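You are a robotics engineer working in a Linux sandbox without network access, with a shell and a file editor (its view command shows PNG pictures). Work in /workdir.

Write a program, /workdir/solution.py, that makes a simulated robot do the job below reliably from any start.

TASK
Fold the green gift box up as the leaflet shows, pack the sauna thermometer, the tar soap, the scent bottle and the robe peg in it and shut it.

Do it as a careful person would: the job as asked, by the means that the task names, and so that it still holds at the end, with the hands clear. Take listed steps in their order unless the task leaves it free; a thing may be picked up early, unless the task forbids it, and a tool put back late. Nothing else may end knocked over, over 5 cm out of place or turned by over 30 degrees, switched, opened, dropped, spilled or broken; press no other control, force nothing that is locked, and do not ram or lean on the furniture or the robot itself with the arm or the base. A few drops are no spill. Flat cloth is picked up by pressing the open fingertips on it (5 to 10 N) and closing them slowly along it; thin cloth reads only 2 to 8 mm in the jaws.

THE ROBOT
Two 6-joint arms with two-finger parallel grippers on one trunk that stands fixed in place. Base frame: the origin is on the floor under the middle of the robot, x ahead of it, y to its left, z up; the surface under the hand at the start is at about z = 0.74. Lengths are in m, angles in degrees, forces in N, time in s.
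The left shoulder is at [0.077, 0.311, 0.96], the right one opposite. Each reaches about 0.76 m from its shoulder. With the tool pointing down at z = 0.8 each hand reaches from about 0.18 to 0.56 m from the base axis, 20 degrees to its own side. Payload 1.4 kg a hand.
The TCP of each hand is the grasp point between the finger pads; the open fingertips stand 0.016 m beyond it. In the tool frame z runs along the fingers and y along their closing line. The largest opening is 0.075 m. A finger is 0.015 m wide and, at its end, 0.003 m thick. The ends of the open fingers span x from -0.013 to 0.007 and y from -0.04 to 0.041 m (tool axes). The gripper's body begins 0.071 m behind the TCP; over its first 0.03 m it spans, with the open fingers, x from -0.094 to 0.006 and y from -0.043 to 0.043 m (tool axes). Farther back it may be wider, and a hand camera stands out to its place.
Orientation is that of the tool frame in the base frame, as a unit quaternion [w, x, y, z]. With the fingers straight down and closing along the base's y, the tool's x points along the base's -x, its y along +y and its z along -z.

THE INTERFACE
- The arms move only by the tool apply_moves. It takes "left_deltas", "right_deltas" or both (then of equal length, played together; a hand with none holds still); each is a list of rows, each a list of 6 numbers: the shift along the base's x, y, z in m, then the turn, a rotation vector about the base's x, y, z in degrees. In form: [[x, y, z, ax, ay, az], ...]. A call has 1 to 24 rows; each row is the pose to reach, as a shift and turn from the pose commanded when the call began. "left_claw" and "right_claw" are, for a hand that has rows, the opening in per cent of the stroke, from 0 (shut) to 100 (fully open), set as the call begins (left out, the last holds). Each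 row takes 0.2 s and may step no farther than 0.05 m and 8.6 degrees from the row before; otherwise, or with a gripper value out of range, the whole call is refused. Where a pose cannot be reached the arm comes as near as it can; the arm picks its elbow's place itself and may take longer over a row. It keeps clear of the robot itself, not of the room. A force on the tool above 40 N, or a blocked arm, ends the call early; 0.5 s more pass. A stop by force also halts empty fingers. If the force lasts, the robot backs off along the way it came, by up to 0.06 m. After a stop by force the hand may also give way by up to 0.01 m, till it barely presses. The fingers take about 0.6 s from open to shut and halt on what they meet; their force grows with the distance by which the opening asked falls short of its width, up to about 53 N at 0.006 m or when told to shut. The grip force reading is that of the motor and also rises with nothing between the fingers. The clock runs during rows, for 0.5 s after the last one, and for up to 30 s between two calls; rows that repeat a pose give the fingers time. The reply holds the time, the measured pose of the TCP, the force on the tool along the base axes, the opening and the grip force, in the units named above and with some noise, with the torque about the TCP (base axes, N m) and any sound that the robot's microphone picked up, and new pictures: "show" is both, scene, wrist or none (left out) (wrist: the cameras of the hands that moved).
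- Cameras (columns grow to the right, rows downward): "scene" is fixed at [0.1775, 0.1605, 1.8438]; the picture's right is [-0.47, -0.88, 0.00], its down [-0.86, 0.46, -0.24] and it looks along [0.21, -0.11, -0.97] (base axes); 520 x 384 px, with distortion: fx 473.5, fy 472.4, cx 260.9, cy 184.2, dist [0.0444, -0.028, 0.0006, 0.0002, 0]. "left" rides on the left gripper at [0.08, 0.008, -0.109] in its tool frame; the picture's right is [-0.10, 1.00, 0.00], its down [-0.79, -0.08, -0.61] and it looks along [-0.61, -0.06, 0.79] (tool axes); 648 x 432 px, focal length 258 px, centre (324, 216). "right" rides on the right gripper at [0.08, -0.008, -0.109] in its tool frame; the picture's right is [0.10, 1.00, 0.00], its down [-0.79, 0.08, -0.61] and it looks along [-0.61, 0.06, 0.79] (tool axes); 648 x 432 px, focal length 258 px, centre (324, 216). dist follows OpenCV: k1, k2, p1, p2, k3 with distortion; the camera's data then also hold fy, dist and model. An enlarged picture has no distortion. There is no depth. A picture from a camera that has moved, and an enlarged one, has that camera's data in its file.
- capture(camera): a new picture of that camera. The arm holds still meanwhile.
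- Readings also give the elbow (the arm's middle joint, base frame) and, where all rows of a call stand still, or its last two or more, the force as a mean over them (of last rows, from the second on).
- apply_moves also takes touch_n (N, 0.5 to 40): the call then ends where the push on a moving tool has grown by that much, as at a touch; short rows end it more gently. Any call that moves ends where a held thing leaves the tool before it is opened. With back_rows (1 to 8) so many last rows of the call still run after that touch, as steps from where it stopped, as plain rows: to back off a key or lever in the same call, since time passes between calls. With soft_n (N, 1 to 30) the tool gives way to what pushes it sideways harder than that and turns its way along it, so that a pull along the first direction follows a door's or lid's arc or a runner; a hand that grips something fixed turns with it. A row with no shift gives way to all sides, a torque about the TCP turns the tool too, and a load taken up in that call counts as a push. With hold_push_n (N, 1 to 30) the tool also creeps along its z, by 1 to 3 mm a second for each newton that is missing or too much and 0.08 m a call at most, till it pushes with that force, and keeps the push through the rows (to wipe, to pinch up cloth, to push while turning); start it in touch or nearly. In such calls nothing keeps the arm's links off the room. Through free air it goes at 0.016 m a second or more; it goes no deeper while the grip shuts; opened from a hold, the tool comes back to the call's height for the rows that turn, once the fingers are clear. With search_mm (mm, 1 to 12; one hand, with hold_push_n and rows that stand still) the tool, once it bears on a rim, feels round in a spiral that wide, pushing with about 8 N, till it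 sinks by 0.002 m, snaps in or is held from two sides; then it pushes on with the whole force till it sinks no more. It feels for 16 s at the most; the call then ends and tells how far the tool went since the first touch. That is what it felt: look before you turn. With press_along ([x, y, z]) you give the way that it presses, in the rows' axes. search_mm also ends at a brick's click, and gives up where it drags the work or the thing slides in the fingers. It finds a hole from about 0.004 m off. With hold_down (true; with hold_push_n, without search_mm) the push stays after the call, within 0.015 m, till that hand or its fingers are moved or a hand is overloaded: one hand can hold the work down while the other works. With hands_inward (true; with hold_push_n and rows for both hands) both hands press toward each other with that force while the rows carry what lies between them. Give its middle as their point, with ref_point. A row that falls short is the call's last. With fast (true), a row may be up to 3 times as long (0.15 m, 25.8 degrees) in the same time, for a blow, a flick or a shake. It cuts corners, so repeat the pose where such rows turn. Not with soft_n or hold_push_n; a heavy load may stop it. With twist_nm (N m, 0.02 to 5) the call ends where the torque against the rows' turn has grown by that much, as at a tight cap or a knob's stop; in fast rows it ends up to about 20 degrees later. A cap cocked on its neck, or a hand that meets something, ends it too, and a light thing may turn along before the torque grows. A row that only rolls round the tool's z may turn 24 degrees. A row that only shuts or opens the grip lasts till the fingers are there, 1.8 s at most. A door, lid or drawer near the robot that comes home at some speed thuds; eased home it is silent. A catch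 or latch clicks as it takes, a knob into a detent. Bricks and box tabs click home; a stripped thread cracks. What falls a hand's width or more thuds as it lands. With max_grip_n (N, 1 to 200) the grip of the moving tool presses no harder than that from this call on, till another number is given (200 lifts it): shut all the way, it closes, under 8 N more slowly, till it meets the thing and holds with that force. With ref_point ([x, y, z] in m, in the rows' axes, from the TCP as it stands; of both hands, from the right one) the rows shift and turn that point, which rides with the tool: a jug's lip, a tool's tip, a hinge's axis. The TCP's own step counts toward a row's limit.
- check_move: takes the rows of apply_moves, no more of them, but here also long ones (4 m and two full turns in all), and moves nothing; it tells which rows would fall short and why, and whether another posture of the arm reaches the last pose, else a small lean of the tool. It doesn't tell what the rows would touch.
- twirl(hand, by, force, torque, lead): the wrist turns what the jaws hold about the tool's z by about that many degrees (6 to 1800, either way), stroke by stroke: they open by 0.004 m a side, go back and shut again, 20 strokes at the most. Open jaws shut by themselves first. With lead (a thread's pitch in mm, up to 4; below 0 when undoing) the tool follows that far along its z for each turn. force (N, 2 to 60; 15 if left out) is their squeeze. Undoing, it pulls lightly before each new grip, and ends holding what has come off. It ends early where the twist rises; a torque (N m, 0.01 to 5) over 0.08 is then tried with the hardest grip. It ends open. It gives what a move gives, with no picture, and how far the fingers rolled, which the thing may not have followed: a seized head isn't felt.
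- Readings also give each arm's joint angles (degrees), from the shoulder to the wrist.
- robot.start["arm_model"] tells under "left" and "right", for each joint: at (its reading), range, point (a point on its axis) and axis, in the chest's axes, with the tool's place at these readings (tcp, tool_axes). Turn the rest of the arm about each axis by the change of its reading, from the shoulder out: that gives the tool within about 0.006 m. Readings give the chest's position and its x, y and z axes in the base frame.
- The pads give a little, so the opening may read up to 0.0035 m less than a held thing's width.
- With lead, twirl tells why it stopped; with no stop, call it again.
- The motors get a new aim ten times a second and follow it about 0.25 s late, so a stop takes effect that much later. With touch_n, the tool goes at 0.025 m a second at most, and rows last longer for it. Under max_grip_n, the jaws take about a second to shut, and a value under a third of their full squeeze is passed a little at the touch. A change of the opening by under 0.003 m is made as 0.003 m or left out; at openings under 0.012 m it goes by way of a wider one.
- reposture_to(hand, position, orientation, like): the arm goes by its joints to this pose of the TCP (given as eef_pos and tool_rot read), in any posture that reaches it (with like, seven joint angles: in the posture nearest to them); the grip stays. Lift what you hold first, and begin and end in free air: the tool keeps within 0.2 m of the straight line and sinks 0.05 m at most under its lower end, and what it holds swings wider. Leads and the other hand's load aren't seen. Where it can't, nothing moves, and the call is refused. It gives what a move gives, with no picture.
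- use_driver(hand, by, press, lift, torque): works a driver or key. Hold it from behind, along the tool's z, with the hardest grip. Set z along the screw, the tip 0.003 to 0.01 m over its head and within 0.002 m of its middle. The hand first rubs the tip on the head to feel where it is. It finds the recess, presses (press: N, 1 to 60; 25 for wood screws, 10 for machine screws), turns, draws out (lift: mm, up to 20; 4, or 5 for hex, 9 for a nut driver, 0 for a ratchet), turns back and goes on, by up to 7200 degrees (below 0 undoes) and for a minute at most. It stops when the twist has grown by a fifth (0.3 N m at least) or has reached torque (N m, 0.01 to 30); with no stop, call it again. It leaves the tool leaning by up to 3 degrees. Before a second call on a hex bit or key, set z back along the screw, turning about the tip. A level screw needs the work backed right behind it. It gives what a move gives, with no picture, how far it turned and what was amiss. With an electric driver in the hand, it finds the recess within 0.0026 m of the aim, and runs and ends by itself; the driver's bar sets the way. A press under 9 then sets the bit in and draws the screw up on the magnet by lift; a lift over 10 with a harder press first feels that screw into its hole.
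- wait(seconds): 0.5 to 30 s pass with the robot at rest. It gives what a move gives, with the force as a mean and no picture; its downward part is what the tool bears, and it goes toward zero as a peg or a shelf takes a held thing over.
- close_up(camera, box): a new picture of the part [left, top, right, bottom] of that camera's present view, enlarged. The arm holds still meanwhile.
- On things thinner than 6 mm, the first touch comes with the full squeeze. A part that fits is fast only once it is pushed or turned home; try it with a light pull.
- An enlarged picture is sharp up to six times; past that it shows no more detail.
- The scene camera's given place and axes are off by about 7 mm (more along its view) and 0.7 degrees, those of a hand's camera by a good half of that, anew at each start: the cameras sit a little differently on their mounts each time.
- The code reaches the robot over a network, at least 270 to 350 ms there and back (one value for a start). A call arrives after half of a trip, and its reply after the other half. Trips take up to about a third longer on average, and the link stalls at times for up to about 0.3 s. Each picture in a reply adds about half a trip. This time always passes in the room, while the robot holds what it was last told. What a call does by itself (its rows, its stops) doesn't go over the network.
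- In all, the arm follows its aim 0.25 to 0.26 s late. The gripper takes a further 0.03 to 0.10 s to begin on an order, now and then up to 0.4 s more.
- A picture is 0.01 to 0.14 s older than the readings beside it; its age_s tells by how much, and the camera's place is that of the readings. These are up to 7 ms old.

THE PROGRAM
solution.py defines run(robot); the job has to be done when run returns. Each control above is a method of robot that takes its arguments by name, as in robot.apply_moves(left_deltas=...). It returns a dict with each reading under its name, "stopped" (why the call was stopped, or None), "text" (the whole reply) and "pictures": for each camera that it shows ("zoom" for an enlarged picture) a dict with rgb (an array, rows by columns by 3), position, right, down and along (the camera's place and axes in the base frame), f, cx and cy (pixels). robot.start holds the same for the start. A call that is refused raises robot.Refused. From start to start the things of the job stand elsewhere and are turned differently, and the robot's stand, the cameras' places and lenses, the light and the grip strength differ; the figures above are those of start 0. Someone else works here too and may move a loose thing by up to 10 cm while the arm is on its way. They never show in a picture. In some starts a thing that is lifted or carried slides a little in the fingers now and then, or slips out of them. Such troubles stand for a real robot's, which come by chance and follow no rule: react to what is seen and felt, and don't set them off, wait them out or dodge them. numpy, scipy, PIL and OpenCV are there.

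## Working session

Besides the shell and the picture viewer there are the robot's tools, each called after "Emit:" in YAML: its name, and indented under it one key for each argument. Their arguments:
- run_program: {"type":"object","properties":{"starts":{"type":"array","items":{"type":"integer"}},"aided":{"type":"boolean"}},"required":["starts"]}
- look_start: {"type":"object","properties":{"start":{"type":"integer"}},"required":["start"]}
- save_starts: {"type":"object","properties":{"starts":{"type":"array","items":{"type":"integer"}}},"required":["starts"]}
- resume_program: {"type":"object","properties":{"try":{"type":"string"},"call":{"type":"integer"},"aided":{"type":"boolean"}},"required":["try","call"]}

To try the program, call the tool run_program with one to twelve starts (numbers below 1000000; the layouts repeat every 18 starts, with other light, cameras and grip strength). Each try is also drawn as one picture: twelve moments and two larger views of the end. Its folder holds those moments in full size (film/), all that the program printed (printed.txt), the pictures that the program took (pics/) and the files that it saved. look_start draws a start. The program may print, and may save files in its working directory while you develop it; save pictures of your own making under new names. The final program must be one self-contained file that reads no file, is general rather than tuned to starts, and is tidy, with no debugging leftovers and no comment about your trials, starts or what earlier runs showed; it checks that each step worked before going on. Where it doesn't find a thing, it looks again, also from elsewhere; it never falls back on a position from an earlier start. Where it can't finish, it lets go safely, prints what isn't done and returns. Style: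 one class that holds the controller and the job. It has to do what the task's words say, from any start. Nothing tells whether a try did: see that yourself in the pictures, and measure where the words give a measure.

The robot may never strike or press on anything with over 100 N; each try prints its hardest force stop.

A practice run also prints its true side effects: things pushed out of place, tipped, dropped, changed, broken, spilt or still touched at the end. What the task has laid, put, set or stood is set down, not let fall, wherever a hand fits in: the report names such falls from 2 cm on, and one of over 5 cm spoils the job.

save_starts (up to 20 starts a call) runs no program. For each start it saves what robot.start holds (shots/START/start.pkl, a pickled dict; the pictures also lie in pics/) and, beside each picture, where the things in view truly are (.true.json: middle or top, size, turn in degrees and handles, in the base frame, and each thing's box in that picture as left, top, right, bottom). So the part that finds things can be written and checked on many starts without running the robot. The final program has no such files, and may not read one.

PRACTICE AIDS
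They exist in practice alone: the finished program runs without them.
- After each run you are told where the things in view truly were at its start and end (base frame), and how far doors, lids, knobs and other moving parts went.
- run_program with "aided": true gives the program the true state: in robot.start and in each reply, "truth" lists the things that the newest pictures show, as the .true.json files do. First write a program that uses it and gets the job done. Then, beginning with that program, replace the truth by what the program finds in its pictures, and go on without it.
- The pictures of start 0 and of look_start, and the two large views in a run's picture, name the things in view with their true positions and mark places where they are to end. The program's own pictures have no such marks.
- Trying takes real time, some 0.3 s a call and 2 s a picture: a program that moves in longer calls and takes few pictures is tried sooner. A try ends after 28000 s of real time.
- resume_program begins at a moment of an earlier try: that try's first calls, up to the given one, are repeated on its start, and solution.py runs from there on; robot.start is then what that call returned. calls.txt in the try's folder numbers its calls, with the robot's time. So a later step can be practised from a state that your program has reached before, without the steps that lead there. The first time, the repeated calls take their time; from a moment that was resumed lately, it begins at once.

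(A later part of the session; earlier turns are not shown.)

```bash
cd /workdir; cat src/30_see.py; cat src/90_run.py; cat dev/mk.py; cat dev/har.py
```

```text
    # ------------------------------------------------------------------ seeing the box

    @staticmethod
    def rim_pixels(view, angles, numbers, points):
        """Pixels of points on numbered panels; view is the box frame in the camera's frame."""
        frames = (view @ np.array(list(panel_frames(angles).values())[1:]))[numbers]
        return project((frames[:, :3, :3] @ points[..., None])[..., 0] + frames[:, :3, 3])

    def outline(self, view, angles):
        """The rim points that lie on the box's outline in a picture, their pixels and outward normals."""
        faces = [self.rim_pixels(view, angles, RIM_PANEL, RIM + Z * depth) for depth in (0, CARD / 2, CARD)]
        mask = np.zeros((432, 648), np.uint8)
        for pixels in faces:
            for number in range(len(PANELS)):
                corners = np.clip(pixels[RIM_PANEL == number] - .5, -4000, 4000) * 8
                cv2.fillPoly(mask, [corners.astype(np.int32)], 255, shift=3)
        way = self.rim_pixels(view, angles, RIM_PANEL, RIM + RIM_WAY * .001) - faces[0]
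        normals = way[:, ::-1] * [1, -1] / (np.linalg.norm(way, axis=1, keepdims=True) + 1e-9)
        reach = np.abs(((faces[2] - faces[0]) * normals).sum(1)) / 2
        steps = reach[:, None, None] + np.array([2.5, 4, 6])[:, None]
        ahead, behind = (sample(mask, faces[1][:, None] + sign * steps * normals[:, None]).max(1) < 64
                         for sign in (1, -1))
        normals[behind] *= -1
        upper = ((faces[2] - faces[0]) * normals).sum(1) > 0
        pixels = np.where(upper[:, None], faces[2], faces[0])
        keep = (ahead != behind) & in_picture(pixels) & (np.linalg.norm(way, axis=1) > .15)
        return RIM_PANEL[keep], (RIM + upper[:, None] * Z * CARD)[keep], pixels[keep], normals[keep]

    @staticmethod
    def edge_strengths(photo, pixels, normals, steps):
        """How sharply green card gives way to table at each step along the normals."""
        if not hasattr(photo, 'green'):
            photo.green = cv2.GaussianBlur(greenness(photo.rgb), (0, 0), .7)
            photo.red = cv2.GaussianBlur(photo.rgb[..., 0] - photo.rgb[..., 1], (0, 0), .6)
        spots = pixels[:, None] + normals[:, None] * steps[:, None]
        out = normals[:, None]
        rise = sample(photo.red, spots + out) - sample(photo.red, spots - out)
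        card = sample(photo.green, spots - 3 * out) > .06
        table = sample(photo.green, spots + 3 * out) < -.02
        return rise * (card & table & in_picture(spots + 3 * out, 1))

    def fit(self, photos, scene, spread, reaches):
        """Fits the box's outline to photos.

        scene maps the unknowns, which are zero to within spread, to the box frame in each camera's frame
        and to the creases' angles. Gives the unknowns, their covariance and the points that fit.
        """
        values = np.zeros(len(spread))
        for reach in reaches:
            views, angles = scene(values)
            matches, expected = [], 0
            for photo, view in zip(photos, views):
                numbers, points, pixels, normals = self.outline(view, angles)
                steps = np.arange(-reach, reach + .1, .5)
                strength = (self.edge_strengths(photo, pixels, normals, steps) if len(points)
                            else np.zeros((0, len(steps))))
                best = np.clip(strength.argmax(1), 1, len(steps) - 2)
                low, peak, high = (strength[np.arange(len(best)), best + index] for index in (-1, 0, 1))
                offset = steps[best] + np.clip((low - high) / np.minimum(low - 2 * peak + high, -1e-6), -1, 1) / 4
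                matches.append([part[peak > 8] for part in (numbers, points, pixels + normals * offset[:, None],
                                                            normals)])

            def misses(guess):
                views, angles = scene(guess)
                return np.concatenate([((target - self.rim_pixels(view, angles, numbers, points)) * normals).sum(1)
                                       for view, (numbers, points, target, normals) in zip(views, matches)])

            miss = misses(values)
            slopes = np.array([(miss - misses(values + step)) * 100 for step in np.diag(spread) / 100]).T
            for _ in range(4):
                weight = 1 / (1 + (miss / max(.6, reach / 5)) ** 2)
                normal = slopes.T @ (slopes * weight[:, None]) + np.eye(len(spread))
                values = values + spread * np.linalg.solve(normal, slopes.T @ (weight * miss) - values / spread)
                miss = misses(values)
        return values, np.linalg.inv(normal) * np.outer(spread, spread), int((np.abs(miss) < 1).sum())

    def fit_blank(self, photo, box):
        """Finds the flat blank in the camera's own frame; gives the number of points that fit."""
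        guess = inverse(self.camera(photo)) @ box

        def scene(values):
            return [pose(rotation(values[3:]), values[:3]) @ guess], {}

        values, photo.doubt, count = self.fit([photo], scene, np.repeat([.02, 6], 3), (30, 20, 12, 8, 5, 4, 3, 3))
        photo.view = scene(values)[0][0]
        return count

    def from_above(self, photo, image, height=0):
        """An image of a photo's size laid out on the table, and which cells it shows."""
        points = apply(inverse(self.camera(photo)), GRID + Z * height)
        pixels = np.clip(project(points), -99, 999)
        return sample(image, pixels), in_picture(pixels) & (pixels[..., 1] < 300) & (points[..., 2] > .05)

    @staticmethod
    def footprint(box, angles, names=PANELS):
        """The cells of the table that these panels cover."""
        mask = np.zeros(GRID.shape[:2], np.uint8)
        frames = panel_frames(angles)
        for name in names:
            corners = apply(box @ frames[name], np.pad(PANELS[name].outline, ((0, 0), (0, 1))))
            cv2.fillPoly(mask, [np.round((corners - GRID[0, 0])[:, 1::-1] / CELL).astype(np.int32)], 1)
        return mask

    def survey(self, height=.26):
        """Photos of the whole table from both hands."""
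        photos = []
        for x, y, yaw, tilt in ((.27, .2, 0, 0), (.36, .2, 0, 22), (.38, .45, 10, 16), (.26, .47, 60, 0)):
            self.travel({hand: tool([x, y * side, TABLE + height], yaw * side, tilt, yaw * side)
                         for hand, side in SIDE.items()}, {L: 0, R: 0}, hold=2)
            photos += [self.photo(L), self.photo(R)]
        return photos

    def find_blank(self, photos):
        """The flat blank's pose, or None."""
        evidence = 0
        for photo in photos:
            green, seen = self.from_above(photo, greenness(photo.rgb))
            evidence = evidence + seen * ((green > .1) * 1. - (green < -.03))
        evidence = np.sign(evidence).astype(np.float32)
        scores = []
        for yaw in range(0, 360, 4):
            mask = self.footprint(on_table(*GRID[125, 200, :2], yaw), {})[35:216, 110:291]
            score = cv2.filter2D(evidence, -1, 2. * mask - cv2.dilate(mask, np.ones((9, 9))))
            scores.append((score.max() / mask.sum(), yaw, GRID.reshape(-1, 3)[score.argmax()]))
        best = max(scores, key=lambda entry: entry[0])
        other = max((entry for entry in scores if abs((entry[1] - best[1]) % 360 - 180) < 30),
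                    key=lambda entry: entry[0])
        found, most = None, 150
        for _, yaw, place in (best, other):
            counts = [self.fit_blank(photo, on_table(*place[:2], yaw)) for photo in photos[:4]]
            if sum(counts) > most:
                most, photo = sum(counts), photos[np.argmax(counts)]
                box = self.camera(photo) @ photo.view
                found = on_table(*box[:2, 3], heading(box[:, 0]))
        return found

    # ------------------------------------------------------------------ calibration

    def sight_fingertips(self, hand):
        """Notes the directions in which the hand's camera sees its open fingertips."""
        arm = self.arms[hand]
        picture = self.robot.close_up(camera=arm.name, box=[216, 130, 432, 274])['pictures']['zoom']
        image = cv2.GaussianBlur(self.straightened(hand, picture), (0, 0), .75)
        centre = np.array([image.shape[1] - picture['cx'] if self.mirrored else picture['cx'], picture['cy']])
        zoom = picture['f'] / FOCAL
        arm.apexes = np.array([(APEX + Y * arm.width / 2) * [1, side, 1] for side in (-1, 1)])
        arm.sights = []
        for column, row in centre + (project(apply(inverse(arm.mount), arm.apexes)) - CENTRE) * zoom:
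            left, top = int(max(0, column - 24 * zoom)), int(max(0, row - 24 * zoom))
            window = image[top:int(row + 34 * zoom), left:int(column + 24 * zoom)]
            grey = (np.abs(greenness(window)) < .09) & (window[..., 1] < 1.45 * arm.white[1] + 12)
            labels = ndimage.label(ndimage.binary_opening(grey, np.ones((3, 3))))[0]
            rows, columns = np.nonzero(labels == np.bincount(labels[-1], labels[-1] > 0).argmax())
            apex = [left + columns[rows < rows.min() + 2.5 * zoom].mean() + .5, top + rows.min()]
            arm.sights.append((apex - centre) / zoom + CENTRE)

    def blank_photos(self, hand, count, chance):
        """Photos of the flat blank from varied postures of one arm."""
        photos, side = [], SIDE[hand]
        for _ in range(3000):
            place = apply(self.box, chance.uniform([-.13, -.12, .07], [.13, .22, .13]))
            goal = tool(place, chance.uniform(-135, 45) * side, chance.uniform(0, 35), chance.uniform(0, 360))
            if place[1] * side < -.12 or not self.reaches(hand, goal, .035):
                continue
            view = inverse(goal @ inverse(TIP) @ self.arms[hand].mount) @ self.box
            pixels = self.outline(view, {})[2]
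            if (pixels[:, 1] < 230).sum() < 170:
                continue
            self.travel({hand: goal}, {hand: 0}, hold=2)
            photo = self.photo(hand)
            if self.fit_blank(photo, self.box) > 80:
                photos.append(photo)
            count -= 1
            if not count:
                break
        self.park(hand)
        return photos

    def calibrate(self, photos):
        """Finds the joints' offsets, the cameras' mounts, the arms' bases and the blank's pose."""
        box = self.box
        spread = np.r_[np.tile(np.repeat([2.5, .0045, .45, .005], [6, 3, 3, 3]), 2), .05, .05, 10]
        least = np.diag(np.repeat([.0005, .09], 3) ** 2)
        whiten = [np.linalg.inv(np.linalg.cholesky(.3 * photo.doubt + least)) for photo in photos]

        def misses(scaled):
            values = scaled * spread
            self.box = box @ pose(rotation(Z * values[32]), (*values[30:32], 0))
            parts = [scaled]
            for hand, own in ((L, values[:15]), (R, values[15:30])):
                arm = self.arms[hand]
                arm.joints = arm.joints + own[:6] - arm.offset
                arm.offset, arm.base = own[:6], shift(*own[12:])
                arm.mount = MOUNT[hand] @ pose(rotation(own[9:12]), own[6:9])
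                parts.append((project(apply(inverse(arm.mount), arm.apexes)) - arm.sights).ravel() / .26)
            for photo, weights in zip(photos, whiten):
                error = photo.view @ inverse(self.box) @ self.camera(photo)
                parts.append(weights @ np.r_[error[:3, 3], rotvec(error)])
            return np.concatenate(parts)

        best = least_squares(misses, np.ones(33) * 1e-3, loss='soft_l1', diff_step=None, x_scale=1., max_nfev=40,
                             jac=lambda at: np.array([misses(at + step) - misses(at - step)
                                                      for step in np.eye(33) * .01]).T / .02)
        return np.abs(misses(best.x)[41:]).reshape(-1, 6).max(1)


def run(robot):
    BoxPacker(robot).run()
"""mk.py [final]: joins src/*.py into dev/sol.py (and solution.py if final)"""
import glob,sys
s=''.join(open(f).read() for f in sorted(glob.glob('/workdir/src/*.py')))
open('/workdir/dev/sol.py','w').write(s)
if len(sys.argv)>1: open('/workdir/solution.py','w').write(s)
"""development harness: logging, truth, checkpoints"""
import sys, pickle, time, os, traceback
sys.path.insert(0,'/workdir/dev')
from sol import *
np.set_printoptions(precision=4,suppress=True,linewidth=200)
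TN={'front wall':'front wall','wall top':'wall top','inner wall':'inner wall','back wall':'back wall','lid':'lid','lid flap':'flap'}
for a,b in (('right','near'),('left','far')):
    for k in ('side','front ear','back ear'): TN[f'{a} {k}']=f'{b} {k}'
    TN[f'{a} lid wing']=f'{b} wing'
def short(k): return ''.join(w[0] for w in k.split()) if ' ' in k else k
class Wrap:
    def __init__(s,robot): s._r=robot; s.n=0; s.start=robot.start; s.Refused=robot.Refused; s.truth={}; s.fresh=set(); s.f=open('log.txt','w'); s.t=robot.start.get('t',0); s.note(robot.start)
    def note(s,r):
        T=r.get('truth') or []
        if T: s.fresh=set()
        for t in T: k=t['name'].replace('green gift box ',''); s.truth[k]=t; s.fresh.add(k)
        s.t=r.get('t',s.t)
    def log(s,*a): print(f'[{s.n} {s.t:.0f}s]',*a,file=s.f,flush=True)
    def __getattr__(s,k):
        f=getattr(s._r,k)
        def g(**a):
            s.n+=1; r=f(**a); s.note(r)
            if k in('apply_moves','wait','reposture_to'):
                ex=[l for l in r['text'].split('\n') if not l.startswith(('t:','left_','right_','chest','left joints','right joints','stops so far'))]
                if ex: s.log('TEXT',ex,'rows',len(a.get('left_deltas',a.get('right_deltas',[]))),where())
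            return r
        return g
def where(): return '>'.join(f'{f.name}:{f.lineno}' for f in traceback.extract_stack() if f.filename.endswith('sol.py') and f.name not in('send','move','go','run','attempt'))
class Dev(BoxPacker):
    def __init__(s,robot,src=None):
        w=Wrap(robot); s.shots=[]; s.W=np.eye(4)
        if src:
            d=pickle.load(open(f'/workdir/runs/{src}.pkl','rb')); w.n=d.pop('_n'); t=d.pop('_truth'); t.update(w.truth); w.truth=t
            s.__dict__.update(d); s.robot=w
        else: super().__init__(w)
    def log(s,*a): s.robot.log(*a)
    def mark(s,tag):
        d={k:v for k,v in s.__dict__.items() if k not in('robot','shots')}; d['_n']=s.robot.n; d['_truth']=s.robot.truth
        d['reply']={k:v for k,v in s.reply.items() if k!='pictures'}
        pickle.dump(d,open(tag+'.pkl','wb')); s.log('MARK',tag)
    def tangles(s):
        o={}
        for k,v in TN.items():
            if s.mirrored: v=v.replace('near','@').replace('far','near').replace('@','far')
            if k in s.robot.truth: o[v]=s.robot.truth[k]['now']
        return o
    def tbox(s,raw=False):
        T=s.robot.truth; b=T['green gift box']; ang={v:T[k]['now'] for k,v in TN.items() if k in T}; F=panel_frames(ang)
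        P=[[0,0]];Q=[b['centre'][:2]]; B=on_table(*b['centre'][:2],b['yaw'])
        for k,v in TN.items():
            if k in s.robot.fresh and 'ear' not in k and 'wing' not in k:
                P.append(apply(F[v],PANELS[v].pivot)[:2]); Q.append(T[k]['pivot'][:2])
        if len(P)>2:
            P=np.array(P);Q=np.array(Q); p=P-P.mean(0);q=Q-Q.mean(0); a=heading([(p*q).sum(),(p[:,0]*q[:,1]-p[:,1]*q[:,0]).sum()])
            B=on_table(*(Q.mean(0)-rotation(Z*a)[:2,:2]@P.mean(0)),a)
        if s.mirrored: B=MIRROR@B@np.diag([-1.,1,1,1])
        return B if raw else s.W@B
    def tthing(s,k):
        t=s.robot.truth[k]; T=pose(rotation(Z*t['yaw']),t['centre'])
        return s.W@s.flip@T@s.flip
    def align(s): s.W=s.box@inverse(s.tbox(True)); s.log('align',s.W[:2,3]*1000,round(heading(s.W[:,0]),2))
    def photo(s,hand):
        p=super().photo(hand); aided=bool(s.robot.truth)
        s.shots.append(dict(hand=hand,rgb=np.clip(p.rgb+.5,0,255).astype(np.uint8),posture=p.posture,where=where(),n=s.robot.n,cam=s.camera(p),box=s.box,angles=dict(s.angles),
            goal=s.goal(hand),tip=s.tip(hand),dq=p.posture[0]+s.arms[hand].offset-s.arms[hand].joints,lean=s.arms[hand].lean,width=s.arms[hand].width,
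            **(dict(tbox=s.tbox(True),tangles=s.tangles(),truth=dict(s.robot.truth),fresh=set(s.robot.fresh)) if aided else {})))
        return p
    def save(s):
        s.mark('end')
        for x in s.shots: x['rgb']=cv2.imencode('.png',x['rgb'])[1]
        pickle.dump(s.shots,open('shots.pkl','wb'))
def load(run,tag='end'):
    d=pickle.load(open(f'/workdir/runs/{run}/{tag}.pkl','rb')); b=Dev.__new__(Dev); b.__dict__.update(d)
    S=pickle.load(open(f'/workdir/runs/{run}/shots.pkl','rb'))
    for x in S: x['rgb']=cv2.imdecode(x['rgb'],1).astype(np.float32)
    return b,[SimpleNamespace(**x) for x in S]
def guarded(robot,job,src=None,cls=Dev):
    b=cls(robot,src)
    try: job(b)
    except Exception: b.log(traceback.format_exc()); print(traceback.format_exc()[-400:])
    finally: b.save()
```

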